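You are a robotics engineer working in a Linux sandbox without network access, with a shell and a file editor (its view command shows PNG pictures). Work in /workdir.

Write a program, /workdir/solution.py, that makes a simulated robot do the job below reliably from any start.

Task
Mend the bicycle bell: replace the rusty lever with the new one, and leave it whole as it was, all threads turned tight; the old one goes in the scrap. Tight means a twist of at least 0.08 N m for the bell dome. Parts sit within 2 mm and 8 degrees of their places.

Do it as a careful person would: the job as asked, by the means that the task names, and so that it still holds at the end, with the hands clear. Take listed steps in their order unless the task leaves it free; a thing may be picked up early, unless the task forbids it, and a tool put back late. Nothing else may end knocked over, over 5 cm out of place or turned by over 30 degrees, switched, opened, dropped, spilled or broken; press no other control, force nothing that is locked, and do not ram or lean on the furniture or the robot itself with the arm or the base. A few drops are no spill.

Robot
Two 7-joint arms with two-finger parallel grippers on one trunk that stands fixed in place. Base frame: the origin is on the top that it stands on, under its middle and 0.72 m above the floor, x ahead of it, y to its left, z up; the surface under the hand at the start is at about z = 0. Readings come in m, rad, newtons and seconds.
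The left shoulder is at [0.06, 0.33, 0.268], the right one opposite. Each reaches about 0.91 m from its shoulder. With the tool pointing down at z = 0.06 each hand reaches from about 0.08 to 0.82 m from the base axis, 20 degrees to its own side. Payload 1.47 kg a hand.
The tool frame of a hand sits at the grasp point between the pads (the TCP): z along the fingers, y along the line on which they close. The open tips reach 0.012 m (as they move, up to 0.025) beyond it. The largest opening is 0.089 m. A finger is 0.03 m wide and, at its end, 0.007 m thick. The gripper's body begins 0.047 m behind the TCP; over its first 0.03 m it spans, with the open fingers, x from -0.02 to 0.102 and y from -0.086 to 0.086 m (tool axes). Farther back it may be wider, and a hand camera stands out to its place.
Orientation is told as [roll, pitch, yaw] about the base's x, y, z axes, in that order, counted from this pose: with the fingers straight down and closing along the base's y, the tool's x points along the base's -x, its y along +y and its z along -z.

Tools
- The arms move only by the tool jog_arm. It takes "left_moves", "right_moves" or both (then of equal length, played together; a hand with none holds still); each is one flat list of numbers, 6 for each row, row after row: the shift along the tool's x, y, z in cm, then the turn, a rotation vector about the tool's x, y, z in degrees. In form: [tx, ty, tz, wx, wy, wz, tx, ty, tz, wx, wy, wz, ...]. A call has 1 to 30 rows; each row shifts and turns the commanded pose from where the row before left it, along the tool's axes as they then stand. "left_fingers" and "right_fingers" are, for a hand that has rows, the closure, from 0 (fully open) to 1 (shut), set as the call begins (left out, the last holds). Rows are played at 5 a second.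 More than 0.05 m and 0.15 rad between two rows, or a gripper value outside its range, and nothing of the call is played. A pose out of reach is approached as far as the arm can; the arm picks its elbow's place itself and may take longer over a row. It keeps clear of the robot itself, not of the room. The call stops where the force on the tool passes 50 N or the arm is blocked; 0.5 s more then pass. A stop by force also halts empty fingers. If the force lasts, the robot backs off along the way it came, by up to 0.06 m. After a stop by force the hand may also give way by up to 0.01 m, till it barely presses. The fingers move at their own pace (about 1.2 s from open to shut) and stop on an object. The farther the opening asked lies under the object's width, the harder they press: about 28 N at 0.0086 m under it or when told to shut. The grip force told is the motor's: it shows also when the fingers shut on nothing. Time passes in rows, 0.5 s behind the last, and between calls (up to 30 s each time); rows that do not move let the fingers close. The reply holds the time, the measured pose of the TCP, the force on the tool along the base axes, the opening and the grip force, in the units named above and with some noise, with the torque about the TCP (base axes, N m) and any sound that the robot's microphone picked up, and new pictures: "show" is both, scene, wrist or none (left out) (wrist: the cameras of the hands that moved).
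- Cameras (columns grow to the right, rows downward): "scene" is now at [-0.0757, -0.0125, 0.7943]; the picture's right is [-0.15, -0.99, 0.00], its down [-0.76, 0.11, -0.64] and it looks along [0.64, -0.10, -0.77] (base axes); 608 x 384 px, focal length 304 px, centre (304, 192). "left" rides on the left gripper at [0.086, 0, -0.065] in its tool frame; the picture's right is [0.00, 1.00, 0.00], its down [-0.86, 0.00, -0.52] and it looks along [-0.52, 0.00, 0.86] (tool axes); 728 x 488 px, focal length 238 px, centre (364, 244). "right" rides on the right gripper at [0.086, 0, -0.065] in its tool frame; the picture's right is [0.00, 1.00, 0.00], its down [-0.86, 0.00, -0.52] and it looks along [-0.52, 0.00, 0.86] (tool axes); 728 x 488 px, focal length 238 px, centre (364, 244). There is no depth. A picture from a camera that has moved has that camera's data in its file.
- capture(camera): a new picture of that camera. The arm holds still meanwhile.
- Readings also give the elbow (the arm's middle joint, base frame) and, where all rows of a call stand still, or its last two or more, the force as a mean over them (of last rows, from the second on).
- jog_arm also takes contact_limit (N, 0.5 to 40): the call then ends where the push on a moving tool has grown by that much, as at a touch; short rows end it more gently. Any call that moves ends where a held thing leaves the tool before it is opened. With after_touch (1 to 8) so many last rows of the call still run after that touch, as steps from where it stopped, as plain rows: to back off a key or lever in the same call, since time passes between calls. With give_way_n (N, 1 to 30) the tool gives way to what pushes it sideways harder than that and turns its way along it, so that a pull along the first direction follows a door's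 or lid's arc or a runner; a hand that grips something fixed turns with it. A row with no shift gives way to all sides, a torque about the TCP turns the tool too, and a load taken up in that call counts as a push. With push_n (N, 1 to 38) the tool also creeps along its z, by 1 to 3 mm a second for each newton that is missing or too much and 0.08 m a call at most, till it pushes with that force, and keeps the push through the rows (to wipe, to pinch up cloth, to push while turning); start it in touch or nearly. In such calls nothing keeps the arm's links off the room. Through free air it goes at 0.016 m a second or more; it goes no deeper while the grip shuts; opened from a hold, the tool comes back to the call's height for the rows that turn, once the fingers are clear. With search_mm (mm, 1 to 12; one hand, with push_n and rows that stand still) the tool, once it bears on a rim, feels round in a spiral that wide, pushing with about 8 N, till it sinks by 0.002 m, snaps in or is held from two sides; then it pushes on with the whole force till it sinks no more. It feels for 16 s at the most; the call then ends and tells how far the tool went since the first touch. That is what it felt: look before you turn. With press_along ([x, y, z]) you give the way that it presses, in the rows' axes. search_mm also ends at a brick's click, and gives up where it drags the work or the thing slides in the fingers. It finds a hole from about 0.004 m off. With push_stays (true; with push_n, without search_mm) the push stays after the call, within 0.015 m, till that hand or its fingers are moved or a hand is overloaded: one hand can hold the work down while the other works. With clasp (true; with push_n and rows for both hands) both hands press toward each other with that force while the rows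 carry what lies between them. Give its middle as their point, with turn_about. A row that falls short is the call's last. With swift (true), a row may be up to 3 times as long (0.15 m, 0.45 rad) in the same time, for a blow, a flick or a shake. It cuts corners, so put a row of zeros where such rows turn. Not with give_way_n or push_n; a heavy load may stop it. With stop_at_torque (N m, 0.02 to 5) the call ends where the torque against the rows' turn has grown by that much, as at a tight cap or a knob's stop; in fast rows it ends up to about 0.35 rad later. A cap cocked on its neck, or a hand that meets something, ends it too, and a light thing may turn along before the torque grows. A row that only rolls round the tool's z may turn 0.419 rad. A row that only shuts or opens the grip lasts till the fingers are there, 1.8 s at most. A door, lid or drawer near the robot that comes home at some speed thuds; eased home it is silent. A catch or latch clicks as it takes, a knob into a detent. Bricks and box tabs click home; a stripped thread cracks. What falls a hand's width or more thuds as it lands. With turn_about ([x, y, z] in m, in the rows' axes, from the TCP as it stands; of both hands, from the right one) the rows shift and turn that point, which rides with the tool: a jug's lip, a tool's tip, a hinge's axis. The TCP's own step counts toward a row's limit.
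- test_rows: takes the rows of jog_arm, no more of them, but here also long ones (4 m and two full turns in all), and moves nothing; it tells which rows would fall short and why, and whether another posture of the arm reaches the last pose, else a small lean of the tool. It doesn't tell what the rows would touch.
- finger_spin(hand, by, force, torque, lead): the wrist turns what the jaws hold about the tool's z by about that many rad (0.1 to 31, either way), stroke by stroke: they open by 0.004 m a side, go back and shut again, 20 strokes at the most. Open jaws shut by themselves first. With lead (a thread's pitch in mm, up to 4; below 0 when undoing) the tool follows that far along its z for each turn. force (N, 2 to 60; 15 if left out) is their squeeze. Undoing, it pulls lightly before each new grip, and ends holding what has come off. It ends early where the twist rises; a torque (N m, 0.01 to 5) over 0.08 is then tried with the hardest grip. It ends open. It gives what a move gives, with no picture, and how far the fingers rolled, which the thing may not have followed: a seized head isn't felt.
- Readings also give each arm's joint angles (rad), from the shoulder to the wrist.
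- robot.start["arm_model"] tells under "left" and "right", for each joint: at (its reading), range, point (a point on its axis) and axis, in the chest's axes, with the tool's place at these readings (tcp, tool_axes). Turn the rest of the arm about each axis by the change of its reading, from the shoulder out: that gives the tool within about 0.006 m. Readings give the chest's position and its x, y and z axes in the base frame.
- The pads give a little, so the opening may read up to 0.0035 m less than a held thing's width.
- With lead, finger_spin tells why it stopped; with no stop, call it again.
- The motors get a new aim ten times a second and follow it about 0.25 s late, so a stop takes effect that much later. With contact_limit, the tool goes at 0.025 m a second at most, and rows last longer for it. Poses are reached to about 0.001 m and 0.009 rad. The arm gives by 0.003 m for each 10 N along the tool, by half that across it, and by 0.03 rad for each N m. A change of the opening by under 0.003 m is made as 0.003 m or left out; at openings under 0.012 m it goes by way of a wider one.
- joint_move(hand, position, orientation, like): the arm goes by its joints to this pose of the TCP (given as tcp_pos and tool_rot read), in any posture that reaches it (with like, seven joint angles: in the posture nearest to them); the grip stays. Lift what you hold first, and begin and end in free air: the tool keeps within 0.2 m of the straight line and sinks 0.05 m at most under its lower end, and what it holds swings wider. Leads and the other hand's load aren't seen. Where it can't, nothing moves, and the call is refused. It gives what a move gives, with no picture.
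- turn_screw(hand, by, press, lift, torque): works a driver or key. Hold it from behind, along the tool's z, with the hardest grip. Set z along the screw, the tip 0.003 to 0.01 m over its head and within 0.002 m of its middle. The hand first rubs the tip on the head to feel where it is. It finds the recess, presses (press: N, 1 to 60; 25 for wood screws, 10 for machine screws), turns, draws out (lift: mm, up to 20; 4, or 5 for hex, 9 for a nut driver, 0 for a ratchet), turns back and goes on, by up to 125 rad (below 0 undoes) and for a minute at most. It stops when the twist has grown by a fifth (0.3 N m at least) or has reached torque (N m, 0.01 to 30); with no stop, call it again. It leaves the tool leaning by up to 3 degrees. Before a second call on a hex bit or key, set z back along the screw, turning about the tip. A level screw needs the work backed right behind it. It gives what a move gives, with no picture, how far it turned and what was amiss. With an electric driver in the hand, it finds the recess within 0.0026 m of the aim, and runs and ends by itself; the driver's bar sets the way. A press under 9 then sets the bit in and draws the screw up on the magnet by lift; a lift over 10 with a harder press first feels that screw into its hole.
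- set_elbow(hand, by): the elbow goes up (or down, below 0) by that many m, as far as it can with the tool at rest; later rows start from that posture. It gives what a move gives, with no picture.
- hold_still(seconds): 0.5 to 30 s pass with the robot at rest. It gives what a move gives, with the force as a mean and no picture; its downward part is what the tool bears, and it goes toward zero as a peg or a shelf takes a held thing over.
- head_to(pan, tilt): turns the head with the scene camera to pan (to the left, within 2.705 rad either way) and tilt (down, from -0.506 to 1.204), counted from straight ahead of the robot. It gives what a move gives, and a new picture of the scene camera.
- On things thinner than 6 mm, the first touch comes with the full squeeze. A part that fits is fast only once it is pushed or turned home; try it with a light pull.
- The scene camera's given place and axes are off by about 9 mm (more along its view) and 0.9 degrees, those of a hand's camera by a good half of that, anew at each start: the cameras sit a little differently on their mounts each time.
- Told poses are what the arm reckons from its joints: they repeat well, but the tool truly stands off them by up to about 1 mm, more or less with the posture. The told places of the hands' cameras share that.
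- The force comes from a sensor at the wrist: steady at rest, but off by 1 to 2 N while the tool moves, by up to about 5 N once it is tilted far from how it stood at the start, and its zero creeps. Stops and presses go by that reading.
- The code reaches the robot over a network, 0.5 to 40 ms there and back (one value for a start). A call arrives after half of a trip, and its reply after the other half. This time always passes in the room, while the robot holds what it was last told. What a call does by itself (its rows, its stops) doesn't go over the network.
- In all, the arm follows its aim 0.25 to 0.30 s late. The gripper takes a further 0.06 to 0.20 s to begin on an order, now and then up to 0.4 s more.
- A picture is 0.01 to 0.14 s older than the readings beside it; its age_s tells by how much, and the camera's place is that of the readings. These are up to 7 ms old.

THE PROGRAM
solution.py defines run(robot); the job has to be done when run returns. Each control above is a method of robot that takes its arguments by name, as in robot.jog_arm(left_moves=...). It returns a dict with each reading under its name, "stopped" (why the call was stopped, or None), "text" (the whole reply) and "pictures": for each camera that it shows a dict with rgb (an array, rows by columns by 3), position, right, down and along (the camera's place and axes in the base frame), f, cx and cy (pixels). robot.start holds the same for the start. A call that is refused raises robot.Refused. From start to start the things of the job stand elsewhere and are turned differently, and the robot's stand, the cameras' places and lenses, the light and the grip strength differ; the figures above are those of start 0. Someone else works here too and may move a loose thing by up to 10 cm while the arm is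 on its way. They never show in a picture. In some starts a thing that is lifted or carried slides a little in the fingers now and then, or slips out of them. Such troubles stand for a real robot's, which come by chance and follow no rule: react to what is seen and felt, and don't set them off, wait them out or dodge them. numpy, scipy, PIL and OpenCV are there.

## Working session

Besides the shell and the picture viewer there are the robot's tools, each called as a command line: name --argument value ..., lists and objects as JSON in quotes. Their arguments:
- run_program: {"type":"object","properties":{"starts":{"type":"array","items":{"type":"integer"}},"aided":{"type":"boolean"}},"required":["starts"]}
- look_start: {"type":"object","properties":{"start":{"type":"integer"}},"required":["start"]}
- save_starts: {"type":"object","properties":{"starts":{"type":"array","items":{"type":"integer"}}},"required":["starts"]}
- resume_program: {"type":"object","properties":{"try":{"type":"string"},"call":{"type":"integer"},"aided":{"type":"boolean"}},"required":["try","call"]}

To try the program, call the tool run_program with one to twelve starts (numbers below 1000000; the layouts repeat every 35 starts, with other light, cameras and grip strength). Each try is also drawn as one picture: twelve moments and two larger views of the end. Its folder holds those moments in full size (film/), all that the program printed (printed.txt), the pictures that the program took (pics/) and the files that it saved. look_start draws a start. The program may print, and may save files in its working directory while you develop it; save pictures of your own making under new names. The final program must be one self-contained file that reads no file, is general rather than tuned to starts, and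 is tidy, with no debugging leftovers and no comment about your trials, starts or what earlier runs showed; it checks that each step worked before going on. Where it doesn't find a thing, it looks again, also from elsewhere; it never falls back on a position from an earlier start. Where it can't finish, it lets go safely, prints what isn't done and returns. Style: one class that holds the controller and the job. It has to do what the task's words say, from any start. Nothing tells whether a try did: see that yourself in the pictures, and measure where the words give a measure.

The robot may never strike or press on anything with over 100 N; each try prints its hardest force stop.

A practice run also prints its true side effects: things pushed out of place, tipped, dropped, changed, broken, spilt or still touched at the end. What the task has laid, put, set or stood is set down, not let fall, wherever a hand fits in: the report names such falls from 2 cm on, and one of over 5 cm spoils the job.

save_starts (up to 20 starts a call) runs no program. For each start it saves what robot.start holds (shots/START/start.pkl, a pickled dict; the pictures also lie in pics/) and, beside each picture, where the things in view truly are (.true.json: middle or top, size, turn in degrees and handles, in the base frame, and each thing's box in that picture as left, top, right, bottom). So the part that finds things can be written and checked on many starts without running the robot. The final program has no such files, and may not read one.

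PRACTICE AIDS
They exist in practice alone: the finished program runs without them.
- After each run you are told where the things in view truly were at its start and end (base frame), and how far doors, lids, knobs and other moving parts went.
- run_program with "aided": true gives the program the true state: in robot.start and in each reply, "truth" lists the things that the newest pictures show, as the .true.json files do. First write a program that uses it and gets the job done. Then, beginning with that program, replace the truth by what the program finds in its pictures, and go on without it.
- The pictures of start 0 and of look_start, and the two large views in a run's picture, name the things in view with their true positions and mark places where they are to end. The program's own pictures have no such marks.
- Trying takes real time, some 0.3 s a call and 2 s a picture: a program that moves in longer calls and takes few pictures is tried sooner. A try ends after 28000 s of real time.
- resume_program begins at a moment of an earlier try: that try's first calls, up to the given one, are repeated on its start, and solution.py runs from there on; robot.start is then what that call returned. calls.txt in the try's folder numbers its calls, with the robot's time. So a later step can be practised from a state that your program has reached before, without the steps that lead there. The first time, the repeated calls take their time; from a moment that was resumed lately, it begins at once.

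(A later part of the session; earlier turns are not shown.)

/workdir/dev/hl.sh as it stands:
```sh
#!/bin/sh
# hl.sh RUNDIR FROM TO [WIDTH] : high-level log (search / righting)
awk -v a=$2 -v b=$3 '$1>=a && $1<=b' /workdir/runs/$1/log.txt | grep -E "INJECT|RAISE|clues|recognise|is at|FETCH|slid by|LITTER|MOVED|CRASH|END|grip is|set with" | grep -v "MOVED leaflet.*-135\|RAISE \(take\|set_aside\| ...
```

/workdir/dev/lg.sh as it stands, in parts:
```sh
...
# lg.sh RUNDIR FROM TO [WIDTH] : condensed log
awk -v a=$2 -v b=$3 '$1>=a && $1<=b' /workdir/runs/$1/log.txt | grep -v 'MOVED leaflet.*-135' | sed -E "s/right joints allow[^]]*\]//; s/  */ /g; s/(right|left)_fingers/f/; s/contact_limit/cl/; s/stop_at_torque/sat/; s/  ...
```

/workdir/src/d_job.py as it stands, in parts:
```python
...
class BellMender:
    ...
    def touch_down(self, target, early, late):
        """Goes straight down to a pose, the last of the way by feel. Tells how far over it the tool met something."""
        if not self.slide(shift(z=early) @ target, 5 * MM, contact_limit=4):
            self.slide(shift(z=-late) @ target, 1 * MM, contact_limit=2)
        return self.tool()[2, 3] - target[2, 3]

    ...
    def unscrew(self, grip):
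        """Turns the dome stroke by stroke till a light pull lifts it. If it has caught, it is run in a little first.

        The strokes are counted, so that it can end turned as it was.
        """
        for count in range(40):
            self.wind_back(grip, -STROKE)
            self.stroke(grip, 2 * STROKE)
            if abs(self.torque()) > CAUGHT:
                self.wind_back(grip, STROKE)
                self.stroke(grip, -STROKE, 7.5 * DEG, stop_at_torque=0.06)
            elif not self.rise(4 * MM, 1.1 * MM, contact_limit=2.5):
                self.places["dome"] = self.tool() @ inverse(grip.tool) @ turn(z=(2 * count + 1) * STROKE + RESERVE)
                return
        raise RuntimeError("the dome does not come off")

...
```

run_program --starts '[245,246,248,249,250,252,253,254,255,256,257,258]' --aided true

```text
start 245: the program ran to its end; ended at 551 s after 346 calls; force stops 0; side effects: none; picture: runs/060_start245/film.png
truly, at the start (base frame, m): new lever middle [0.392, -0.171, 0.007], turned 112.0 degrees; bell dome middle [0.55, -0.07, 0.084], turned 0.0 degrees; rusty lever middle [0.544, -0.098, 0.073], turned 0.0 degrees; bikebell scrap top [0.81, -0.06, 0.004], turned 0.0 degrees; leaflet middle [0.628, 0.165, 0.133], turned 5.0 degrees
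truly, at the end (base frame, m): new lever middle [0.544, -0.098, 0.073], turned -1.0 degrees; bell dome middle [0.55, -0.07, 0.084], turned 6.0 degrees; rusty lever middle [0.812, -0.059, 0.011], turned -10.0 degrees; bikebell scrap top [0.81, -0.06, 0.004], turned 0.0 degrees; leaflet middle [0.628, 0.165, 0.133], turned 5.0 degrees; scrap middle [0.81, -0.06, 0.012], turned 0.0 degrees
Mishap: the fingers did not get hold of the new lever.
The bell is mended and the rusty lever is in the scrap.

start 246: the program ran to its end; ended at 463 s after 304 calls; force stops 0; side effects: none; picture: runs/060_start246/film.png
truly, at the start (base frame, m): new lever middle [0.214, -0.209, 0.007], turned -155.0 degrees; bell dome middle [0.28, -0.3, 0.084], turned -90.0 degrees; rusty lever middle [0.252, -0.294, 0.073], turned -90.0 degrees; bikebell scrap top [0.29, -0.56, 0.004], turned -90.0 degrees; scrap middle [0.29, -0.56, 0.012], turned -90.0 degrees; leaflet middle [0.56, -0.322, 0.133], turned -75.0 degrees
truly, at the end (base frame, m): new lever middle [0.252, -0.294, 0.073], turned -91.0 degrees; bell dome middle [0.28, -0.3, 0.084], turned -93.0 degrees; rusty lever middle [0.287, -0.559, 0.011], turned -151.0 degrees; bikebell scrap top [0.29, -0.56, 0.004], turned -90.0 degrees; leaflet middle [0.56, -0.322, 0.133], turned -75.0 degrees; scrap middle [0.29, -0.56, 0.012], turned -90.0 degrees
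The bell is mended and the rusty lever is in the scrap.

start 248: the program ran to its end; ended at 525 s after 347 calls; force stops 0; side effects: none; picture: runs/060_start248/film.png
truly, at the start (base frame, m): new lever middle [0.344, -0.133, 0.007], turned -54.0 degrees; bell dome middle [0.28, -0.3, 0.084], turned -90.0 degrees; rusty lever middle [0.252, -0.294, 0.073], turned -90.0 degrees; bikebell scrap top [0.29, -0.56, 0.004], turned -90.0 degrees; leaflet middle [0.573, -0.303, 0.133], turned -82.0 degrees; scrap middle [0.29, -0.56, 0.012], turned -90.0 degrees
truly, at the end (base frame, m): new lever middle [0.252, -0.294, 0.073], turned -91.0 degrees; bell dome middle [0.28, -0.3, 0.084], turned -87.0 degrees; rusty lever middle [0.288, -0.56, 0.011], turned -151.0 degrees; bikebell scrap top [0.29, -0.56, 0.004], turned -90.0 degrees; leaflet middle [0.573, -0.303, 0.133], turned -82.0 degrees; scrap middle [0.29, -0.56, 0.012], turned -90.0 degrees
Mishap: the fingers did not get hold of the new lever.
The bell is mended and the rusty lever is in the scrap.

start 249: the program ran to its end; ended at 589 s after 397 calls; force stops 0; side effects: none; picture: runs/060_start249/film.png
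truly, at the start (base frame, m): new lever middle [0.282, -0.171, 0.007], turned -70.0 degrees; bell dome middle [0.28, -0.3, 0.084], turned -90.0 degrees; rusty lever middle [0.252, -0.294, 0.073], turned -90.0 degrees; bikebell scrap top [0.29, -0.56, 0.004], turned -90.0 degrees; leaflet middle [0.515, -0.215, 0.133], turned -92.0 degrees; scrap middle [0.29, -0.56, 0.012], turned -90.0 degrees
truly, at the end (base frame, m): new lever middle [0.252, -0.294, 0.073], turned -90.0 degrees; bell dome middle [0.28, -0.3, 0.084], turned 34.0 degrees; rusty lever middle [0.288, -0.559, 0.011], turned -152.0 degrees; bikebell scrap top [0.29, -0.56, 0.004], turned -90.0 degrees; leaflet middle [0.515, -0.215, 0.133], turned -92.0 degrees; scrap middle [0.29, -0.56, 0.012], turned -90.0 degrees
Mishap: the dome slipped out of the fingers.
Mishap: the dome does not sit in the fingers as it should.
Mishap: the dome slipped out of the fingers.
The bell is mended and the rusty lever is in the scrap.

start 250: the program ran to its end; ended at 591 s after 392 calls; force stops 0; side effects: none; picture: runs/060_start250/film.png
truly, at the start (base frame, m): new lever middle [0.559, -0.186, 0.007], turned 148.0 degrees; bell dome middle [0.55, -0.07, 0.084], turned 0.0 degrees; rusty lever middle [0.544, -0.098, 0.073], turned 0.0 degrees; bikebell scrap top [0.81, -0.06, 0.004], turned 0.0 degrees; leaflet middle [0.626, 0.211, 0.133], turned -14.0 degrees
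truly, at the end (base frame, m): new lever middle [0.545, -0.098, 0.073], turned 3.0 degrees; bell dome middle [0.55, -0.07, 0.084], turned 3.0 degrees; rusty lever middle [0.813, -0.059, 0.011], turned -10.0 degrees; bikebell scrap top [0.811, -0.059, 0.004], turned 0.0 degrees; leaflet middle [0.626, 0.211, 0.133], turned -14.0 degrees; scrap middle [0.811, -0.059, 0.012], turned 0.0 degrees
Mishap: the gear is not where it was.
Mishap: the fingers did not get hold of the gear.
The bell is mended and the rusty lever is in the scrap.

start 252: the program ran to its end; ended at 438 s after 282 calls; force stops 0; side effects: none; picture: runs/060_start252/film.png
truly, at the start (base frame, m): new lever middle [0.587, -0.165, 0.007], turned 2.0 degrees; bell dome middle [0.55, -0.07, 0.084], turned 0.0 degrees; rusty lever middle [0.544, -0.098, 0.073], turned 0.0 degrees; bikebell scrap top [0.81, -0.06, 0.004], turned 0.0 degrees; leaflet middle [0.644, 0.253, 0.133], turned 8.0 degrees
truly, at the end (base frame, m): new lever middle [0.544, -0.098, 0.073], turned -1.0 degrees; bell dome middle [0.55, -0.07, 0.084], turned 1.0 degrees; rusty lever middle [0.813, -0.06, 0.011], turned -11.0 degrees; bikebell scrap top [0.809, -0.06, 0.004], turned 0.0 degrees; scrap middle [0.809, -0.06, 0.012], turned 0.0 degrees; leaflet middle [0.644, 0.253, 0.133], turned 8.0 degrees
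The bell is mended and the rusty lever is in the scrap.

start 253: the program ran to its end; ended at 554 s after 356 calls; force stops 0; side effects: none; picture: runs/060_start253/film.png
truly, at the start (base frame, m): new lever middle [0.186, -0.336, 0.007], turned 172.0 degrees; bell dome middle [0.28, -0.3, 0.084], turned -90.0 degrees; rusty lever middle [0.252, -0.294, 0.073], turned -90.0 degrees; bikebell scrap top [0.29, -0.56, 0.004], turned -90.0 degrees; leaflet middle [0.529, -0.359, 0.133], turned -88.0 degrees; scrap middle [0.29, -0.56, 0.012], turned -90.0 degrees
truly, at the end (base frame, m): new lever middle [0.252, -0.294, 0.073], turned -90.0 degrees; bell dome middle [0.28, -0.3, 0.084], turned -88.0 degrees; rusty lever middle [0.288, -0.56, 0.011], turned -150.0 degrees; bikebell scrap top [0.29, -0.56, 0.004], turned -90.0 degrees; leaflet middle [0.529, -0.359, 0.133], turned -88.0 degrees; scrap middle [0.29, -0.56, 0.012], turned -90.0 degrees
The bell is mended and the rusty lever is in the scrap.

start 254: the program ran to its end; ended at 474 s after 309 calls; force stops 0; side effects: none; picture: runs/060_start254/film.png
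truly, at the start (base frame, m): new lever middle [0.156, -0.311, 0.007], turned -177.0 degrees; bell dome middle [0.28, -0.3, 0.084], turned -90.0 degrees; rusty lever middle [0.252, -0.294, 0.073], turned -90.0 degrees; bikebell scrap top [0.29, -0.56, 0.004], turned -90.0 degrees; scrap middle [0.29, -0.56, 0.012], turned -90.0 degrees; leaflet middle [0.475, -0.264, 0.133], turned -95.0 degrees
truly, at the end (base frame, m): new lever middle [0.252, -0.294, 0.073], turned -89.0 degrees; bell dome middle [0.28, -0.3, 0.084], turned -86.0 degrees; rusty lever middle [0.288, -0.56, 0.011], turned -151.0 degrees; bikebell scrap top [0.29, -0.56, 0.004], turned -90.0 degrees; leaflet middle [0.475, -0.264, 0.133], turned -95.0 degrees; scrap middle [0.29, -0.56, 0.012], turned -90.0 degrees
The bell is mended and the rusty lever is in the scrap.

start 255: the program ran to its end; ended at 512 s after 342 calls; force stops 0; side effects: none; picture: runs/060_start255/film.png
truly, at the start (base frame, m): new lever middle [0.522, 0.028, 0.007], turned -62.0 degrees; bell dome middle [0.55, -0.07, 0.084], turned 0.0 degrees; rusty lever middle [0.544, -0.098, 0.073], turned 0.0 degrees; bikebell scrap top [0.81, -0.06, 0.004], turned 0.0 degrees; leaflet middle [0.638, 0.235, 0.133], turned -7.0 degrees
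truly, at the end (base frame, m): new lever middle [0.544, -0.098, 0.073], turned 0.0 degrees; bell dome middle [0.55, -0.07, 0.084], turned -15.0 degrees; rusty lever middle [0.813, -0.059, 0.011], turned -11.0 degrees; bikebell scrap top [0.809, -0.06, 0.004], turned 0.0 degrees; scrap middle [0.809, -0.06, 0.012], turned 0.0 degrees; leaflet middle [0.638, 0.235, 0.133], turned -7.0 degrees
Mishap: the dome slipped out of the fingers.
The bell is mended and the rusty lever is in the scrap.

start 256: the program ran to its end; ended at 457 s after 305 calls; force stops 0; side effects: none; picture: runs/060_start256/film.png
truly, at the start (base frame, m): new lever middle [0.165, -0.176, 0.007], turned 25.0 degrees; bell dome middle [0.28, -0.3, 0.084], turned -90.0 degrees; rusty lever middle [0.252, -0.294, 0.073], turned -90.0 degrees; bikebell scrap top [0.29, -0.56, 0.004], turned -90.0 degrees; scrap middle [0.29, -0.56, 0.012], turned -90.0 degrees; leaflet middle [0.548, -0.291, 0.133], turned -91.0 degrees
truly, at the end (base frame, m): new lever middle [0.252, -0.294, 0.073], turned -90.0 degrees; bell dome middle [0.28, -0.3, 0.084], turned -85.0 degrees; rusty lever middle [0.289, -0.559, 0.011], turned -152.0 degrees; bikebell scrap top [0.29, -0.56, 0.004], turned -90.0 degrees; leaflet middle [0.548, -0.291, 0.133], turned -91.0 degrees; scrap middle [0.29, -0.56, 0.012], turned -90.0 degrees
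The bell is mended and the rusty lever is in the scrap.

start 257: the program ran to its end; ended at 677 s after 437 calls; force stops 0; side effects: none; picture: runs/060_start257/film.png
truly, at the start (base frame, m): new lever middle [0.379, 0.0, 0.007], turned 48.0 degrees; bell dome middle [0.55, -0.07, 0.084], turned 0.0 degrees; rusty lever middle [0.544, -0.098, 0.073], turned 0.0 degrees; bikebell scrap top [0.81, -0.06, 0.004], turned 0.0 degrees; leaflet middle [0.64, 0.242, 0.133], turned -4.0 degrees
truly, at the end (base frame, m): new lever middle [0.544, -0.098, 0.073], turned 0.0 degrees; bell dome middle [0.55, -0.07, 0.084], turned 1.0 degrees; rusty lever middle [0.813, -0.059, 0.011], turned -12.0 degrees; bikebell scrap top [0.81, -0.06, 0.004], turned 0.0 degrees; scrap middle [0.81, -0.06, 0.012], turned 0.0 degrees; leaflet middle [0.64, 0.242, 0.133], turned -4.0 degrees
Mishap: the gear slipped out of the fingers.
The bell is mended and the rusty lever is in the scrap.

start 258: the program ran to its end; ended at 444 s after 286 calls; force stops 0; side effects: none; picture: runs/060_start258/film.png
truly, at the start (base frame, m): new lever middle [0.363, -0.376, 0.007], turned 114.0 degrees; bell dome middle [0.28, -0.3, 0.084], turned -90.0 degrees; rusty lever middle [0.252, -0.294, 0.073], turned -90.0 degrees; bikebell scrap top [0.29, -0.56, 0.004], turned -90.0 degrees; leaflet middle [0.6, -0.359, 0.133], turned -85.0 degrees; scrap middle [0.29, -0.56, 0.012], turned -90.0 degrees
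truly, at the end (base frame, m): new lever middle [0.252, -0.294, 0.073], turned -90.0 degrees; bell dome middle [0.28, -0.3, 0.084], turned -86.0 degrees; rusty lever middle [0.288, -0.559, 0.011], turned -151.0 degrees; bikebell scrap top [0.29, -0.56, 0.004], turned -90.0 degrees; scrap middle [0.29, -0.56, 0.012], turned -90.0 degrees; leaflet middle [0.6, -0.359, 0.133], turned -85.0 degrees
The bell is mended and the rusty lever is in the scrap.
```

```bash
cd /workdir; python3 dev/verdict.py 060; for s in 245 248 250; do echo == $s; sh dev/hl.sh 060_start$s 0 999 150 | grep -v clues | head -14; done
```

```text
060_start245 L0 ok  346 y+2 the fingers did not get hold of the new lever
060_start246 L1 ok  304 y+0 
060_start248 L3 ok  347 y+2 the fingers did not get hold of the new lever
060_start249 L4 ok  397 y+1 the dome slipped out of the fingers; the dome does not sit in the fingers as it should; the dome slipped out of the fingers
060_start250 L5 ok  392 y+2 the gear is not where it was; the fingers did not get hold of the gear
060_start252 L7 ok  282 y+1 
060_start253 L8 ok  356 y+1 
060_start254 L9 ok  309 y+0 
060_start255 L10 ok  342 y+1 the dome slipped out of the fingers
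060_start256 L11 ok  305 y+2 
060_start257 L12 ok  437 y+18 the gear slipped out of the fingers
060_start258 L13 ok  286 y+1 
== 245
149 MOVED rusty lever [0.809,-0.061,0.023] -7 25 -> [0.812,-0.059,0.011] -10 0
157 MOVED new lever [0.392,-0.171,0.007] 112 0 -> [0.394,-0.131,0.007] 127 0
158 MOVED new lever [0.394,-0.131,0.007] 127 0 -> [0.397,-0.077,0.007] 148 0
159 RAISE close_on the fingers did not get hold of the new lever
180 recognise [21,22,23,24] 0.00 None
210 recognise [29,30,31,32] 0.93 (393 -88 -0 y37 t0)
210 is at (393 -88 -0 y37 t0) tilt 0 mid (397 -79 6 y0 t0) False TRUE [0.397,-0.077,0.007] y148 t0
346 END real 683 s cpu 53
== 248
95 slid by [-0 0 2 0 0 -0] TRUE [0.381,-0,0.049] y-90 t0
159 MOVED new lever [0.344,-0.133,0.007] -54 0 -> [0.354,-0.125,0.007] -55 0
160 MOVED new lever [0.354,-0.125,0.007] -55 0 -> [0.36,-0.119,0.007] -56 0
161 MOVED new lever [0.36,-0.119,0.007] -56 0 -> [0.414,-0.069,0.007] -70 0
163 RAISE close_on the fingers did not get hold of the new lever
184 recognise [22,23,24,25] 0.00 None
215 recognise [30,31,32,33] 0.88 (423 -63 -0 y-179 t0)
215 is at (423 -63 -0 y-179 t0) tilt 0 mid (415 -70 6 y0 t0) False TRUE [0.414,-0.069,0.007] y-70 t0
347 END real 648 s cpu 52
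== 250
96 slid by [-0 -0 2 0 -0 0] TRUE [0.539,0.041,0.049] y12 t0
155 MOVED rusty lever [0.809,-0.06,0.023] -7 25 -> [0.812,-0.059,0.011] -11 0
184 MOVED double gear [0.64,-0.159,0.006] -8 0 -> [0.671,-0.15,0.006] -7 0
185 MOVED double gear [0.671,-0.15,0.006] -7 0 -> [0.675,-0.149,0.006] -7 0
186 MOVED double gear [0.675,-0.149,0.006] -7 0 -> [0.732,-0.131,0.006] -9 0
207 recognise [26,27,28,29] 0.00 None
238 recognise [34,35,36,37] 0.93 (732 -131 -0 y-5 t0)
238 is at (732 -131 -0 y154 t0) tilt 0 mid (732 -131 5 y0 t0) False TRUE [0.732,-0.131,0.006] y-9 t0
245 RAISE close_on the fingers did not get hold of the gear
267 recognise [39,40,41,42] 0.88 (732 -130 -0 y9 t0)
267 is at (732 -130 -0 y154 t0) tilt 0 mid (732 -130 5 y0 t0) False TRUE [0.732,-0.131,0.006] y-9 t0
385 MOVED new lever [0.544,-0.098,0.074] 0 0 -> [0.545,-0.098,0.073] 3 0
392 END real 732 s cpu 59
```

run_program --starts '[259,260,261,262,263,264,265,266,267,268,269,270]' --aided true

```text
start 259: the program ran to its end; ended at 495 s after 322 calls; force stops 0; side effects: none; picture: runs/061_start259/film.png
truly, at the start (base frame, m): new lever middle [0.11, -0.175, 0.007], turned 134.0 degrees; bell dome middle [0.28, -0.3, 0.084], turned -90.0 degrees; rusty lever middle [0.252, -0.294, 0.073], turned -90.0 degrees; bikebell scrap top [0.29, -0.56, 0.004], turned -90.0 degrees; leaflet middle [0.539, -0.274, 0.133], turned -75.0 degrees; scrap middle [0.29, -0.56, 0.012], turned -90.0 degrees
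truly, at the end (base frame, m): new lever middle [0.252, -0.294, 0.073], turned -90.0 degrees; bell dome middle [0.28, -0.3, 0.084], turned -85.0 degrees; rusty lever middle [0.288, -0.56, 0.011], turned -152.0 degrees; bikebell scrap top [0.29, -0.56, 0.004], turned -90.0 degrees; leaflet middle [0.539, -0.274, 0.133], turned -75.0 degrees; scrap middle [0.29, -0.56, 0.012], turned -90.0 degrees
The bell is mended and the rusty lever is in the scrap.

start 260: the program ran to its end; ended at 496 s after 322 calls; force stops 0; side effects: none; picture: runs/061_start260/film.png
truly, at the start (base frame, m): new lever middle [0.247, -0.213, 0.007], turned -7.0 degrees; bell dome middle [0.28, -0.3, 0.084], turned -90.0 degrees; rusty lever middle [0.252, -0.294, 0.073], turned -90.0 degrees; bikebell scrap top [0.29, -0.56, 0.004], turned -90.0 degrees; leaflet middle [0.583, -0.386, 0.133], turned -103.0 degrees; scrap middle [0.29, -0.56, 0.012], turned -90.0 degrees
truly, at the end (base frame, m): new lever middle [0.252, -0.294, 0.073], turned -90.0 degrees; bell dome middle [0.28, -0.3, 0.084], turned -85.0 degrees; rusty lever middle [0.289, -0.559, 0.011], turned -151.0 degrees; bikebell scrap top [0.29, -0.56, 0.004], turned -90.0 degrees; scrap middle [0.29, -0.56, 0.012], turned -90.0 degrees; leaflet middle [0.583, -0.386, 0.133], turned -103.0 degrees
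The bell is mended and the rusty lever is in the scrap.

start 261: the program ran to its end; ended at 442 s after 286 calls; force stops 0; side effects: none; picture: runs/061_start261/film.png
truly, at the start (base frame, m): new lever middle [0.299, 0.052, 0.007], turned -108.0 degrees; bell dome middle [0.55, -0.07, 0.084], turned 0.0 degrees; rusty lever middle [0.544, -0.098, 0.073], turned 0.0 degrees; bikebell scrap top [0.81, -0.06, 0.004], turned 0.0 degrees; leaflet middle [0.652, 0.216, 0.133], turned -10.0 degrees
truly, at the end (base frame, m): new lever middle [0.544, -0.098, 0.073], turned 0.0 degrees; bell dome middle [0.55, -0.07, 0.084], turned -27.0 degrees; rusty lever middle [0.813, -0.059, 0.011], turned -12.0 degrees; bikebell scrap top [0.81, -0.06, 0.004], turned 0.0 degrees; scrap middle [0.81, -0.06, 0.012], turned 0.0 degrees; leaflet middle [0.652, 0.216, 0.133], turned -10.0 degrees
The bell is mended and the rusty lever is in the scrap.

start 262: the program ran to its end; ended at 650 s after 413 calls; force stops 0; side effects: none; picture: runs/061_start262/film.png
truly, at the start (base frame, m): new lever middle [0.6, -0.18, 0.007], turned 43.0 degrees; bell dome middle [0.55, -0.07, 0.084], turned 0.0 degrees; rusty lever middle [0.544, -0.098, 0.073], turned 0.0 degrees; bikebell scrap top [0.81, -0.06, 0.004], turned 0.0 degrees; leaflet middle [0.626, 0.248, 0.133], turned -2.0 degrees
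truly, at the end (base frame, m): new lever middle [0.544, -0.098, 0.073], turned -2.0 degrees; bell dome middle [0.55, -0.07, 0.084], turned 8.0 degrees; rusty lever middle [0.813, -0.06, 0.011], turned -10.0 degrees; bikebell scrap top [0.81, -0.06, 0.004], turned 0.0 degrees; scrap middle [0.81, -0.06, 0.012], turned 0.0 degrees; leaflet middle [0.626, 0.248, 0.133], turned -2.0 degrees
Mishap: the fingers did not get hold of the new lever.
Mishap: the striker is not where it was.
Mishap: the dome slipped out of the fingers.
The bell is mended and the rusty lever is in the scrap.

start 263: the program ran to its end; ended at 442 s after 286 calls; force stops 0; side effects: none; picture: runs/061_start263/film.png
truly, at the start (base frame, m): new lever middle [0.675, -0.181, 0.007], turned -119.0 degrees; bell dome middle [0.55, -0.07, 0.084], turned 0.0 degrees; rusty lever middle [0.544, -0.098, 0.073], turned 0.0 degrees; bikebell scrap top [0.81, -0.06, 0.004], turned 0.0 degrees; leaflet middle [0.674, 0.148, 0.133], turned 3.0 degrees
truly, at the end (base frame, m): new lever middle [0.544, -0.098, 0.073], turned -2.0 degrees; bell dome middle [0.55, -0.07, 0.084], turned -24.0 degrees; rusty lever middle [0.815, -0.059, 0.011], turned -13.0 degrees; bikebell scrap top [0.81, -0.06, 0.004], turned 0.0 degrees; leaflet middle [0.674, 0.148, 0.133], turned 3.0 degrees; scrap middle [0.81, -0.06, 0.012], turned 0.0 degrees
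The bell is mended and the rusty lever is in the scrap.

start 264: the program ran to its end; ended at 450 s after 287 calls; force stops 0; side effects: none; picture: runs/061_start264/film.png
truly, at the start (base frame, m): new lever middle [0.457, -0.208, 0.007], turned -174.0 degrees; bell dome middle [0.55, -0.07, 0.084], turned 0.0 degrees; rusty lever middle [0.544, -0.098, 0.073], turned 0.0 degrees; bikebell scrap top [0.567, -0.191, 0.004], turned 118.0 degrees; scrap middle [0.567, -0.191, 0.012], turned 118.0 degrees; leaflet middle [0.69, 0.13, 0.133], turned -13.0 degrees
truly, at the end (base frame, m): new lever middle [0.544, -0.098, 0.073], turned -1.0 degrees; bell dome middle [0.55, -0.07, 0.084], turned -28.0 degrees; rusty lever middle [0.567, -0.191, 0.011], turned -9.0 degrees; bikebell scrap top [0.567, -0.191, 0.004], turned 118.0 degrees; scrap middle [0.567, -0.191, 0.012], turned 118.0 degrees; leaflet middle [0.69, 0.13, 0.133], turned -13.0 degrees
The bell is mended and the rusty lever is in the scrap.

start 265: the program ran to its end; ended at 594 s after 390 calls; force stops 0; side effects: none; picture: runs/061_start265/film.png
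truly, at the start (base frame, m): new lever middle [0.178, -0.225, 0.007], turned 97.0 degrees; bell dome middle [0.28, -0.3, 0.084], turned -90.0 degrees; rusty lever middle [0.252, -0.294, 0.073], turned -90.0 degrees; bikebell scrap top [0.29, -0.56, 0.004], turned -90.0 degrees; leaflet middle [0.537, -0.41, 0.133], turned -96.0 degrees; scrap middle [0.29, -0.56, 0.012], turned -90.0 degrees
truly, at the end (base frame, m): new lever middle [0.252, -0.294, 0.073], turned -90.0 degrees; bell dome middle [0.28, -0.3, 0.084], turned -87.0 degrees; rusty lever middle [0.289, -0.559, 0.011], turned -151.0 degrees; bikebell scrap top [0.29, -0.56, 0.004], turned -90.0 degrees; leaflet middle [0.537, -0.41, 0.133], turned -96.0 degrees; scrap middle [0.29, -0.56, 0.012], turned -90.0 degrees
Mishap: the new lever does not go onto its pin.
Mishap: the new lever slipped out of the fingers.
The bell is mended and the rusty lever is in the scrap.

start 266: the program ran to its end; ended at 448 s after 282 calls; force stops 0; side effects: none; picture: runs/061_start266/film.png
truly, at the start (base frame, m): new lever middle [0.263, -0.188, 0.007], turned -55.0 degrees; bell dome middle [0.28, -0.3, 0.084], turned -90.0 degrees; rusty lever middle [0.252, -0.294, 0.073], turned -90.0 degrees; bikebell scrap top [0.29, -0.56, 0.004], turned -90.0 degrees; leaflet middle [0.487, -0.327, 0.133], turned -93.0 degrees; scrap middle [0.29, -0.56, 0.012], turned -90.0 degrees
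truly, at the end (base frame, m): new lever middle [0.252, -0.294, 0.073], turned -90.0 degrees; bell dome middle [0.28, -0.3, 0.084], turned -117.0 degrees; rusty lever middle [0.289, -0.559, 0.011], turned -152.0 degrees; bikebell scrap top [0.29, -0.56, 0.004], turned -90.0 degrees; leaflet middle [0.487, -0.327, 0.133], turned -93.0 degrees; scrap middle [0.29, -0.56, 0.012], turned -90.0 degrees
The bell is mended and the rusty lever is in the scrap.

start 267: the program ran to its end; ended at 444 s after 286 calls; force stops 0; side effects: none; picture: runs/061_start267/film.png
truly, at the start (base frame, m): new lever middle [0.443, -0.161, 0.007], turned -71.0 degrees; bell dome middle [0.55, -0.07, 0.084], turned 0.0 degrees; rusty lever middle [0.544, -0.098, 0.073], turned 0.0 degrees; bikebell scrap top [0.81, -0.06, 0.004], turned 0.0 degrees; leaflet middle [0.641, 0.157, 0.133], turned -2.0 degrees
truly, at the end (base frame, m): new lever middle [0.544, -0.098, 0.073], turned 0.0 degrees; bell dome middle [0.55, -0.07, 0.084], turned -28.0 degrees; rusty lever middle [0.813, -0.06, 0.011], turned -12.0 degrees; bikebell scrap top [0.81, -0.06, 0.004], turned 0.0 degrees; leaflet middle [0.641, 0.157, 0.133], turned -2.0 degrees; scrap middle [0.81, -0.06, 0.012], turned 0.0 degrees
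The bell is mended and the rusty lever is in the scrap.

start 268: the program ran to its end; ended at 444 s after 284 calls; force stops 0; side effects: none; picture: runs/061_start268/film.png
truly, at the start (base frame, m): new lever middle [0.399, 0.014, 0.007], turned 9.0 degrees; bell dome middle [0.55, -0.07, 0.084], turned 0.0 degrees; rusty lever middle [0.544, -0.098, 0.073], turned 0.0 degrees; bikebell scrap top [0.81, -0.06, 0.004], turned 0.0 degrees; leaflet middle [0.585, 0.235, 0.133], turned -13.0 degrees
truly, at the end (base frame, m): new lever middle [0.544, -0.098, 0.073], turned 0.0 degrees; bell dome middle [0.55, -0.07, 0.084], turned 0.0 degrees; rusty lever middle [0.813, -0.059, 0.011], turned -9.0 degrees; bikebell scrap top [0.81, -0.06, 0.004], turned 0.0 degrees; scrap middle [0.81, -0.06, 0.012], turned 0.0 degrees; leaflet middle [0.585, 0.235, 0.133], turned -13.0 degrees
The bell is mended and the rusty lever is in the scrap.

start 269: the program ran to its end; ended at 442 s after 279 calls; force stops 0; side effects: none; picture: runs/061_start269/film.png
truly, at the start (base frame, m): new lever middle [0.209, -0.127, 0.007], turned -32.0 degrees; bell dome middle [0.28, -0.3, 0.084], turned -90.0 degrees; rusty lever middle [0.252, -0.294, 0.073], turned -90.0 degrees; bikebell scrap top [0.29, -0.56, 0.004], turned -90.0 degrees; scrap middle [0.29, -0.56, 0.012], turned -90.0 degrees; leaflet middle [0.54, -0.296, 0.133], turned -107.0 degrees
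truly, at the end (base frame, m): new lever middle [0.252, -0.295, 0.073], turned -89.0 degrees; bell dome middle [0.28, -0.3, 0.084], turned -87.0 degrees; rusty lever middle [0.289, -0.56, 0.011], turned -151.0 degrees; bikebell scrap top [0.29, -0.56, 0.004], turned -90.0 degrees; leaflet middle [0.54, -0.296, 0.133], turned -107.0 degrees; scrap middle [0.29, -0.56, 0.012], turned -90.0 degrees
The bell is mended and the rusty lever is in the scrap.

start 270: the program ran to its end; ended at 570 s after 375 calls; force stops 0; side effects: none; picture: runs/061_start270/film.png
truly, at the start (base frame, m): new lever middle [0.256, -0.154, 0.007], turned 54.0 degrees; bell dome middle [0.28, -0.3, 0.084], turned -90.0 degrees; rusty lever middle [0.252, -0.294, 0.073], turned -90.0 degrees; bikebell scrap top [0.29, -0.56, 0.004], turned -90.0 degrees; leaflet middle [0.531, -0.312, 0.133], turned -111.0 degrees; scrap middle [0.29, -0.56, 0.012], turned -90.0 degrees
truly, at the end (base frame, m): new lever middle [0.252, -0.294, 0.073], turned -89.0 degrees; bell dome middle [0.28, -0.3, 0.084], turned -87.0 degrees; rusty lever middle [0.289, -0.558, 0.011], turned -152.0 degrees; bikebell scrap top [0.29, -0.56, 0.004], turned -90.0 degrees; leaflet middle [0.531, -0.312, 0.133], turned -111.0 degrees; scrap middle [0.29, -0.56, 0.012], turned -90.0 degrees
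Mishap: the striker has slid in the fingers.
Mishap: the dome slipped out of the fingers.
The bell is mended and the rusty lever is in the scrap.
```

```bash
cd /workdir; python3 dev/verdict.py 061
```

```text
061_start259 L14 ok  322 y+2 
061_start260 L15 ok  322 y+3 
061_start261 L16 ok  286 y+1 
061_start262 L17 ok  413 y+1 the fingers did not get hold of the new lever; the striker is not where it was; the dome slipped out of the fingers
061_start263 L18 ok  286 y+2 
061_start264 L19 ok  287 y+2 
061_start265 L20 ok  390 y+1 the new lever does not go onto its pin; the new lever slipped out of the fingers
061_start266 L21 ok  282 y+1 
061_start267 L22 ok  286 y+1 
061_start268 L23 ok  284 y+7 
061_start269 L24 ok  279 y+2 
061_start270 L25 ok  375 y+0 the striker has slid in the fingers; the dome slipped out of the fingers
```

```bash
cd /workdir; for s in 261 268; do echo == $s; grep -n -A26 "UNSCREW" runs/061_start$s/log.txt | cut -d- -f2- | sed -E "s/  */ /g; s/(right|left)_fingers/f/; s/contact_limit/cl/; s/ jog_a//; s/'//g; s/stopped in row/STOP/; s/ el [0-9]+ / /" | cut -c1-130 | grep -v look; grep -A34 "SLIP_ON dome" runs/061_start$s/log.txt | sed -E "s/  */ /g; s/(right|left)_fingers/f/; s/contact_limit/cl/; s/ jog_a//; s/'//g; s/stopped in row/STOP/; s/ el [0-9]+ / /; s/stop_at_torque/sat/" | cut -c1-150; done
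```

```text
== 261
75: 47 81.2 UNSCREW
 48 82.7 . r 3 {f: 0.24} (550.0 -69.6 95.7 y-155.1 t0.1) F [ 0.1 0.1 -0.1] Tz 0.0 w68.4 
 49 84.9 . r 5 {f: 0.47} (550.3 -69.9 96.2 y-64.6 t0.1) F [-0.5 -3.3 0.6] Tz -0.02 w57.6 
 50 86.2 . r 4 {cl: 2.5} (550.3 -69.9 96.2 y-64.4 t0.0) F [ 0.5 -1.5 -0.1] Tz 0.01 w57.6 STOP 4 (right hand): F changed by as much
 51 87.9 . r 5 {f: 0.24} (549.2 -69.7 95.9 y-155.8 t0.3) F [-0.1 0. 0.1] Tz 0.0 w68.0 
 52 88.7 . r 1 (550.8 -69.9 96.2 y-154.6 t0.3) F [-0.1 0.2 0. ] Tz -0.01 w68.0 
 53 90.7 . r 5 {f: 0.47} (549.9 -69.7 96.5 y-64.3 t0.3) F [-3.5 -1. 1.5] Tz -0.03 w57.6 
 54 91.9 . r 4 {cl: 2.5} (549.8 -69.7 96.5 y-64.3 t0.3) F [-1.2 -0.1 -0.1] Tz -0.01 w57.6 STOP 4 (right hand): F changed by as muc
 55 93.6 . r 5 {f: 0.24} (551.3 -69.1 96.5 y-155.8 t0.3) F [ 0.1 0.1 -0.1] Tz -0.01 w68.0 
 56 94.4 . r 1 (549.8 -70.4 96.2 y-154.6 t0.3) F [-0.1 0.1 0. ] Tz -0.01 w68.0 
 57 96.4 . r 5 {f: 0.47} (550.4 -70.6 96.5 y-64.4 t0.3) F [-0.2 -0.4 2.4] Tz -0.02 w57.6 
 58 97.6 . r 4 {cl: 2.5} (550.4 -70.6 96.5 y-64.4 t0.3) F [0.6 0.1 0. ] Tz 0.01 w57.6 STOP 3 (right hand): F changed by as much as
 59 99.6 . r 5 {f: 0.24} (549.9 -70.1 96.9 y-155.4 t0.3) F [0. 0.4 0. ] Tz -0.01 w68.0 
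 60 100.3 . r 1 (550.7 -70.2 95.4 y-154.7 t0.3) F [ 0. -0.1 -0.1] Tz -0.01 w68.0 
 61 102.5 . r 5 {f: 0.47} (549.9 -69.6 96.1 y-64.6 t0.2) F [ 1. 2.6 -0.1] Tz -0.02 w57.6 
 62 103.8 . r 4 {cl: 2.5} (549.9 -69.6 96.1 y-64.4 t0.1) F [ 0. 1. -0.3] Tz 0.01 w57.6 STOP 4 (right hand): F changed by as much a
 63 105.7 . r 5 {f: 0.24} (550.3 -70.4 96.2 y-155.5 t0.2) F [ 0.2 -0.6 0. ] Tz 0.0 w67.6 
 64 107.7 . r 5 {f: 0.47} (550.4 -70.7 95.9 y-65.4 t0.3) F [0.3 0.3 0. ] Tz 0.02 w57.6 
 65 108.7 . r 4 {cl: 2.5} (550.4 -70.7 95.9 y-65.6 t0.4) F [-0.2 -0.1 -0.3] Tz 0.01 w57.6 STOP 3 (right hand): F changed by as muc
 66 110.6 . r 5 {f: 0.24} (550.4 -70.5 95.7 y-155.0 t0.4) F [ 0.1 -0.3 -0.3] Tz 0.0 w67.6 
 67 112.7 . r 5 {f: 0.47} (550.1 -70.2 95.9 y-64.8 t0.3) F [ 0.1 0.4 -0.1] Tz -0.02 w57.6 
 68 113.7 . r 4 {cl: 2.5} (550.1 -70.2 95.9 y-64.8 t0.3) F [ 0. 0.2 -0.1] Tz 0.01 w57.6 STOP 3 (right hand): F changed by as much 
 69 115.7 . r 5 {f: 0.24} (550.5 -70.8 96.2 y-155.1 t0.1) F [ 0. 0. -0.2] Tz 0.0 w67.6 
 70 116.5 . r 1 (550.4 -69.4 94.8 y-154.8 t0.1) F [-0.1 0.1 -0.1] Tz 0.0 w67.6 
 71 118.6 . r 5 {f: 0.47} (549.9 -69.4 95.3 y-64.7 t0.2) F [-0.6 -1.2 0. ] Tz 0.0 w57.6 
 72 119.7 . r 4 {cl: 2.5} (549.9 -69.4 95.3 y-64.8 t0.2) F [-0.2 -0.5 -0.1] Tz -0.01 w57.6 STOP 3 (right hand): F changed by as mu
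 73 121.7 . r 5 {f: 0.24} (550.4 -70.0 95.6 y-155.4 t0.2) F [ 0. -0.1 0. ] Tz 0.0 w67.6 
 231 333.6 SLIP_ON dome
 232 336.2 . r 5 (550.6 -71.1 105.8 y-110.3 t0.6) F [-0.1 0.1 -0.2] Tz -0.01 w56.4 TRUE [0.551, -0.071, 0.094] y-34.0 t0
 233 338.6 . r 12 {cl: 1.5} (550.1 -70.0 97.8 y-110.7 t0.3) F [-0.8 0.3 0.1] Tz 0.01 w56.4 STOP 9 (right hand): F changed by as much as was asked; the
 234 341.1 . r 10 {push_n: 4, give_way_n: 1} (550.1 -70.1 97.8 y-110.7 t0.5) F [ 0.1 -0.2 3.5] Tz 0.01 w56.4 TRUE [0.55, -0.07, 0.086] y-34.0 t0
 234 341.1 seat error [0.3 -0.1 2.7 0.3 0.0 -0.2]
 234 341.1 SCREW_ON
 235 342.7 . r 3 {f: 0.24} (549.2 -70.2 95.5 y-64.5 t0.2) F [0.1 0. 0. ] Tz 0.0 w67.6 
 236 343.4 . r 1 (550.3 -70.3 95.6 y-65.3 t0.1) F [-0.2 0. -0.1] Tz 0.0 w67.6 
 237 348.0 . r 13 {sat: 0.06, push_n: 3, f: 0.47} (550.0 -70.2 95.5 y-155.6 t0.1) F [-1.4 0. 2.9] Tz 0.02 w58.0 
 238 349.8 . r 5 {f: 0.24} (549.6 -70.3 94.3 y-64.5 t0.1) F [-0.1 0.3 0.1] Tz 0.0 w68.0 
 239 350.5 . r 1 (551.0 -69.4 95.3 y-65.2 t0.1) F [-0.3 0.2 -0.2] Tz -0.01 w68.0 
 240 355.1 . r 13 {sat: 0.06, f: 0.47} (550.4 -69.9 95.3 y-155.1 t0.2) F [-2.8 -0.2 -0.1] Tz 0.02 w58.0 
 241 357.0 . r 5 {f: 0.24} (550.6 -69.5 95.4 y-64.7 t0.3) F [ 0. 0. -0.2] Tz 0.0 w68.0 
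 242 360.6 . r 13 {sat: 0.06, f: 0.47} (550.5 -69.9 95.6 y-155.0 t0.4) F [-3. -0.4 1.1] Tz 0.02 w58.0 
 243 362.6 . r 5 {f: 0.24} (550.7 -69.2 96.3 y-64.6 t0.2) F [ 0.2 0. -0.2] Tz 0.0 w68.0 
 244 363.3 . r 1 (550.7 -70.3 94.7 y-65.4 t0.3) F [-0.1 0.1 -0.1] Tz 0.01 w68.0 
 245 367.1 . r 13 {sat: 0.06, f: 0.47} (549.8 -70.2 94.8 y-155.6 t0.0) F [-3. -0.4 0.9] Tz 0.01 w58.0 
 246 369.2 . r 5 {f: 0.24} (550.3 -70.7 94.4 y-64.8 t0.2) F [-0.3 0.1 -0.1] Tz 0.0 w68.0 
 247 369.9 . r 1 (550.6 -69.4 95.8 y-65.0 t0.1) F [-0.2 0.1 -0.2] Tz 0.0 w68.0 
 248 374.3 . r 13 {sat: 0.06, f: 0.47} (550.6 -69.8 95.8 y-154.9 t0.2) F [0.5 0.4 0.1] Tz -0.01 w58.0 
 249 377.0 . r 5 {f: 0.24} (550.8 -70.1 96.5 y-65.1 t0.2) F [-0.1 0.3 -0.1] Tz 0.02 w68.0 
 250 377.8 . r 1 (549.7 -69.7 96.3 y-65.1 t0.2) F [-0.1 0.2 0.1] Tz 0.01 w68.0 
 251 381.6 . r 13 {sat: 0.06, f: 0.47} (550.4 -69.9 95.3 y-155.2 t0.4) F [2.9 0.8 0. ] Tz 0.01 w58.0 
 252 383.6 . r 5 {f: 0.24} (549.9 -69.8 95.4 y-64.7 t0.2) F [-0.3 0.2 -0.2] Tz 0.01 w68.0 
 253 387.6 . r 13 {sat: 0.06, f: 0.47} (550.7 -69.9 95.7 y-155.0 t0.3) F [ 2.6 0.7 -0.1] Tz 0.02 w58.0 
 254 389.5 . r 5 {f: 0.24} (549.7 -70.5 95.9 y-64.5 t0.3) F [-0.2 -0.2 -0.4] Tz 0.0 w68.0 
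 255 390.3 . r 1 (550.5 -69.4 95.7 y-65.4 t0.4) F [-0.1 0. 0.1] Tz 0.0 w68.0 
 256 394.4 . r 13 {sat: 0.06, f: 0.47} (550.8 -69.8 95.7 y-155.6 t0.2) F [-0.6 -2.4 0.4] Tz 0.01 w58.0 
 257 396.1 . r 5 {f: 0.24} (550.4 -69.2 95.3 y-64.5 t0.2) F [-0.1 0.1 0. ] Tz -0.01 w68.0 
 258 396.9 . r 1 (550.4 -70.1 95.2 y-64.8 t0.2) F [-0.1 -0.1 0. ] Tz 0.0 w68.0 
 259 400.6 . r 13 {sat: 0.06, f: 0.47} (549.9 -70.3 96.4 y-155.3 t0.1) F [-0.1 0.8 0.6] Tz 0.02 w58.0 
 260 402.6 . r 5 {f: 0.24} (550.8 -70.0 96.0 y-64.6 t0.3) F [-0.1 0.1 -0.3] Tz 0.0 w68.0 
 261 406.1 . r 13 {sat: 0.06, f: 0.47} (550.3 -70.2 95.9 y-154.9 t0.4) F [-0.2 0.3 0. ] Tz -0.03 w58.0 
 262 407.9 . r 5 {f: 0.24} (550.5 -69.8 95.5 y-64.9 t0.2) F [-0.1 0.2 -0.1] Tz 0.0 w68.0 
 263 412.1 . r 13 {sat: 0.06, f: 0.47} (550.3 -70.0 95.5 y-154.9 t0.2) F [-0.1 0.3 0. ] Tz -0.02 w58.0 
== 268
75: 47 80.0 UNSCREW
 48 81.6 . r 3 {f: 0.24} (550.4 -70.5 95.9 y-155.5 t0.1) F [-0.1 0. 0.3] Tz -0.01 w68.4 
 49 82.3 . r 1 (550.0 -70.5 94.8 y-154.8 t0.1) F [-0.4 0.1 0.2] Tz 0.0 w68.4 
 50 84.5 . r 5 {f: 0.47} (549.7 -70.1 95.1 y-64.8 t0.2) F [-0.4 0.3 0.5] Tz 0.01 w57.6 
 51 85.5 . r 4 {cl: 2.5} (549.7 -70.1 95.1 y-65.0 t0.2) F [-0.3 0.3 0. ] Tz 0.02 w57.6 STOP 3 (right hand): F changed by as much a
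 52 87.5 . r 5 {f: 0.24} (549.1 -71.1 94.7 y-155.0 t0.1) F [-0.3 -0.2 0.4] Tz 0.01 w68.0 
 53 88.3 . r 1 (550.3 -69.9 95.7 y-154.8 t0.1) F [0.3 0.1 0.1] Tz 0.01 w68.0 
 54 90.2 . r 5 {f: 0.47} (549.6 -70.0 95.9 y-64.6 t0.0) F [-3.1 -0.6 1.5] Tz 0.01 w57.6 
 55 91.5 . r 4 {cl: 2.5} (549.6 -70.0 95.9 y-64.7 t0.0) F [-1. 0. 0.3] Tz 0.0 w57.6 STOP 4 (right hand): F changed by as much as w
 56 93.2 . r 5 {f: 0.24} (550.5 -70.2 96.1 y-155.3 t0.1) F [0. 0.1 0.6] Tz 0.0 w68.0 
 57 94.0 . r 1 (549.5 -70.0 95.1 y-155.0 t0.0) F [0.3 0. 0.4] Tz 0.0 w68.0 
 58 96.2 . r 5 {f: 0.47} (549.8 -70.2 95.6 y-65.0 t0.3) F [-0.4 0.1 0.5] Tz 0.02 w57.6 
 59 97.2 . r 4 {cl: 2.5} (549.8 -70.2 95.6 y-65.2 t0.3) F [0. 0.1 0.4] Tz 0.01 w57.6 STOP 3 (right hand): F changed by as much as 
 60 99.2 . r 5 {f: 0.24} (549.3 -70.3 95.9 y-155.1 t0.2) F [0.2 0.1 0.2] Tz 0.0 w68.0 
 61 100.0 . r 1 (550.5 -70.6 94.8 y-154.8 t0.2) F [ 0. -0.1 0.1] Tz 0.0 w68.0 
 62 101.9 . r 5 {f: 0.47} (549.5 -69.9 96.1 y-64.7 t0.2) F [-1.9 1.2 3.8] Tz -0.02 w57.6 
 63 103.1 . r 4 {cl: 2.5} (549.5 -69.9 96.1 y-64.7 t0.3) F [0.2 1. 0.5] Tz 0.01 w57.6 STOP 3 (right hand): F changed by as much as
 64 105.0 . r 5 {f: 0.24} (550.0 -70.4 96.0 y-155.6 t0.1) F [ 0. -0.1 0.3] Tz 0.0 w68.0 
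 65 107.3 . r 5 {f: 0.47} (549.7 -70.2 96.4 y-65.2 t0.1) F [-0.3 -0.6 1. ] Tz 0.01 w57.6 
 66 108.4 . r 4 {cl: 2.5} (549.7 -70.2 96.4 y-65.2 t0.1) F [-0.1 -0.3 0.4] Tz 0.01 w57.6 STOP 3 (right hand): F changed by as much
 67 110.5 . r 5 {f: 0.24} (550.1 -70.7 96.5 y-155.1 t0.2) F [ 0.1 -0.2 0.3] Tz 0.0 w68.0 
 68 111.3 . r 1 (550.1 -70.5 95.4 y-155.1 t0.2) F [ 0.2 -0.1 0.1] Tz 0.01 w68.0 
 69 113.2 . r 5 {f: 0.47} (549.9 -70.1 95.8 y-65.0 t0.1) F [ 0.2 -0.3 0.6] Tz -0.02 w57.6 
 70 114.3 . r 4 {cl: 2.5} (549.9 -70.1 95.8 y-65.0 t0.1) F [0.2 0. 0. ] Tz 0.02 w57.6 STOP 3 (right hand): F changed by as much as
 71 116.3 . r 5 {f: 0.24} (550.2 -70.2 95.9 y-155.3 t0.2) F [0.1 0.1 0.2] Tz 0.0 w68.0 
 72 118.5 . r 5 {f: 0.47} (549.9 -70.3 96.2 y-64.9 t0.1) F [-0.2 0. 0.3] Tz -0.02 w57.6 
 73 119.5 . r 4 {cl: 2.5} (549.9 -70.3 96.2 y-65.0 t0.1) F [ 0.1 0.3 -0.1] Tz 0.0 w57.6 STOP 3 (right hand): F changed by as much 
 231 336.8 SLIP_ON dome
 232 339.4 . r 5 (551.0 -70.0 105.3 y-110.4 t0.1) F [ 0.2 -0.1 -0.1] Tz 0.0 w56.3 TRUE [0.551, -0.071, 0.094] y-3.0 t0
 233 341.7 . r 12 {cl: 1.5} (549.8 -70.5 97.8 y-110.4 t0.2) F [ 0. -0.3 0.2] Tz 0.0 w56.0 STOP 9 (right hand): F changed by as much as was asked; the 
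 234 344.3 . r 10 {push_n: 4, give_way_n: 1} (549.8 -70.5 97.8 y-110.4 t0.2) F [ 0.8 -0.9 3.3] Tz 0.02 w56.0 TRUE [0.55, -0.07, 0.086] y-6.0 t0
 234 344.3 seat error [0.4 -0.2 3.2 -0.1 0.1 0.1]
 234 344.3 SCREW_ON
 235 345.8 . r 3 {f: 0.24} (549.3 -70.2 95.1 y-64.7 t0.0) F [ 0. -0.2 0.3] Tz 0.01 w67.7 
 236 346.7 . r 1 (550.1 -70.8 95.7 y-65.3 t0.1) F [0. 0. 0.2] Tz 0.01 w67.7 
 237 351.1 . r 13 {sat: 0.06, push_n: 3, f: 0.47} (549.6 -70.5 95.7 y-155.5 t0.2) F [0.5 2.5 2. ] Tz 0.02 w58.0 
 238 353.3 . r 5 {f: 0.24} (550.1 -70.3 94.8 y-64.7 t0.2) F [-0.1 0.1 -0.2] Tz 0.01 w68.0 
 239 354.0 . r 1 (549.6 -71.9 95.0 y-65.3 t0.2) F [ 0.4 -0.2 0.1] Tz 0.01 w68.0 
 240 357.8 . r 13 {sat: 0.06, f: 0.47} (548.9 -70.5 95.3 y-155.5 t0.2) F [-2.8 -0.2 1.2] Tz 0.02 w58.0 
 241 359.7 . r 5 {f: 0.24} (549.2 -71.0 94.8 y-64.6 t0.3) F [0.4 0.1 0.4] Tz 0.01 w68.0 
 242 360.5 . r 1 (550.3 -71.0 96.1 y-65.1 t0.4) F [-0.2 0. 0.3] Tz 0.01 w68.0 
 243 364.3 . r 13 {sat: 0.06, f: 0.47} (549.3 -70.7 96.1 y-155.6 t0.4) F [-2.9 0. 1.3] Tz 0.03 w58.0 
 244 366.0 . r 5 {f: 0.24} (549.5 -70.2 95.1 y-64.5 t0.3) F [-0.2 0.4 -0.2] Tz 0.01 w68.0 
 245 369.8 . r 13 {sat: 0.06, f: 0.47} (549.7 -70.5 96.0 y-154.7 t0.2) F [-0.5 -0.4 0.9] Tz 0.02 w58.0 
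 246 371.8 . r 5 {f: 0.24} (550.1 -70.4 95.3 y-64.7 t0.3) F [ 0. -0.2 0.6] Tz -0.01 w68.0 
 247 376.3 . r 13 {sat: 0.06, f: 0.47} (550.0 -70.3 95.3 y-154.9 t0.3) F [-0.2 0. 0.2] Tz 0.02 w58.0 
 248 378.3 . r 5 {f: 0.24} (549.5 -70.3 95.7 y-65.1 t0.4) F [0.2 0. 0.4] Tz 0.01 w68.0 
 249 382.5 . r 13 {sat: 0.06, f: 0.47} (549.6 -70.5 96.1 y-155.0 t0.4) F [-2.9 -0.4 1.1] Tz 0.02 w58.0 
 250 384.4 . r 5 {f: 0.24} (549.8 -69.9 96.2 y-65.1 t0.4) F [0.1 0.1 0.4] Tz 0.0 w68.0 
 251 385.2 . r 1 (549.4 -71.5 94.8 y-65.2 t0.3) F [ 0.3 -0.1 0.3] Tz 0.0 w68.0 
 252 390.1 . r 13 {sat: 0.06, f: 0.47} (548.6 -70.8 95.0 y-155.1 t0.2) F [-3. -0.7 0.8] Tz 0.01 w58.0 
 253 392.1 . r 5 {f: 0.24} (549.8 -71.3 95.1 y-64.8 t0.2) F [0.1 0.1 0.5] Tz 0.0 w68.0 
 254 392.9 . r 1 (550.2 -70.3 95.2 y-65.4 t0.3) F [0.1 0.3 0. ] Tz 0.02 w68.0 
 255 396.4 . r 13 {sat: 0.06, f: 0.47} (549.9 -70.4 95.1 y-155.7 t0.2) F [0.1 0. 0.1] Tz 0.03 w58.0 
 256 398.4 . r 5 {f: 0.24} (550.0 -70.5 95.4 y-64.8 t0.1) F [-0.1 -0.2 0.6] Tz 0.01 w68.0 
 257 401.9 . r 13 {sat: 0.06, f: 0.47} (549.6 -70.4 95.4 y-154.9 t0.1) F [-0.2 0.2 0.3] Tz -0.01 w58.0 
 258 403.7 . r 5 {f: 0.24} (550.3 -70.4 95.8 y-64.9 t0.2) F [0.5 0. 1.1] Tz -0.01 w68.0 
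 259 408.3 . r 13 {sat: 0.06, f: 0.47} (549.7 -70.5 95.3 y-155.1 t0.3) F [-2.6 -0.3 1.2] Tz 0.02 w58.0 
 260 410.1 . r 5 {f: 0.24} (549.9 -70.4 94.9 y-64.8 t0.2) F [ 0.1 -0.2 0.2] Tz 0.0 w68.0 
 261 414.3 . r 13 {sat: 0.06, f: 0.47} (549.9 -70.4 95.0 y-155.1 t0.0) F [-0.1 0.4 0.3] Tz 0.0 w58.0 
 262 416.3 . r 5 {f: 0.24} (550.0 -70.6 95.2 y-64.8 t0.3) F [ 0.5 -0.4 0.5] Tz 0.01 w68.0 
 263 420.0 . r 13 {sat: 0.06, f: 0.47} (549.9 -70.4 95.1 y-137.2 t0.0) F [-0.2 -0.1 0.6] Tz -0.08 w58.0 STOP 12 (right hand): the torque grew by the a
```

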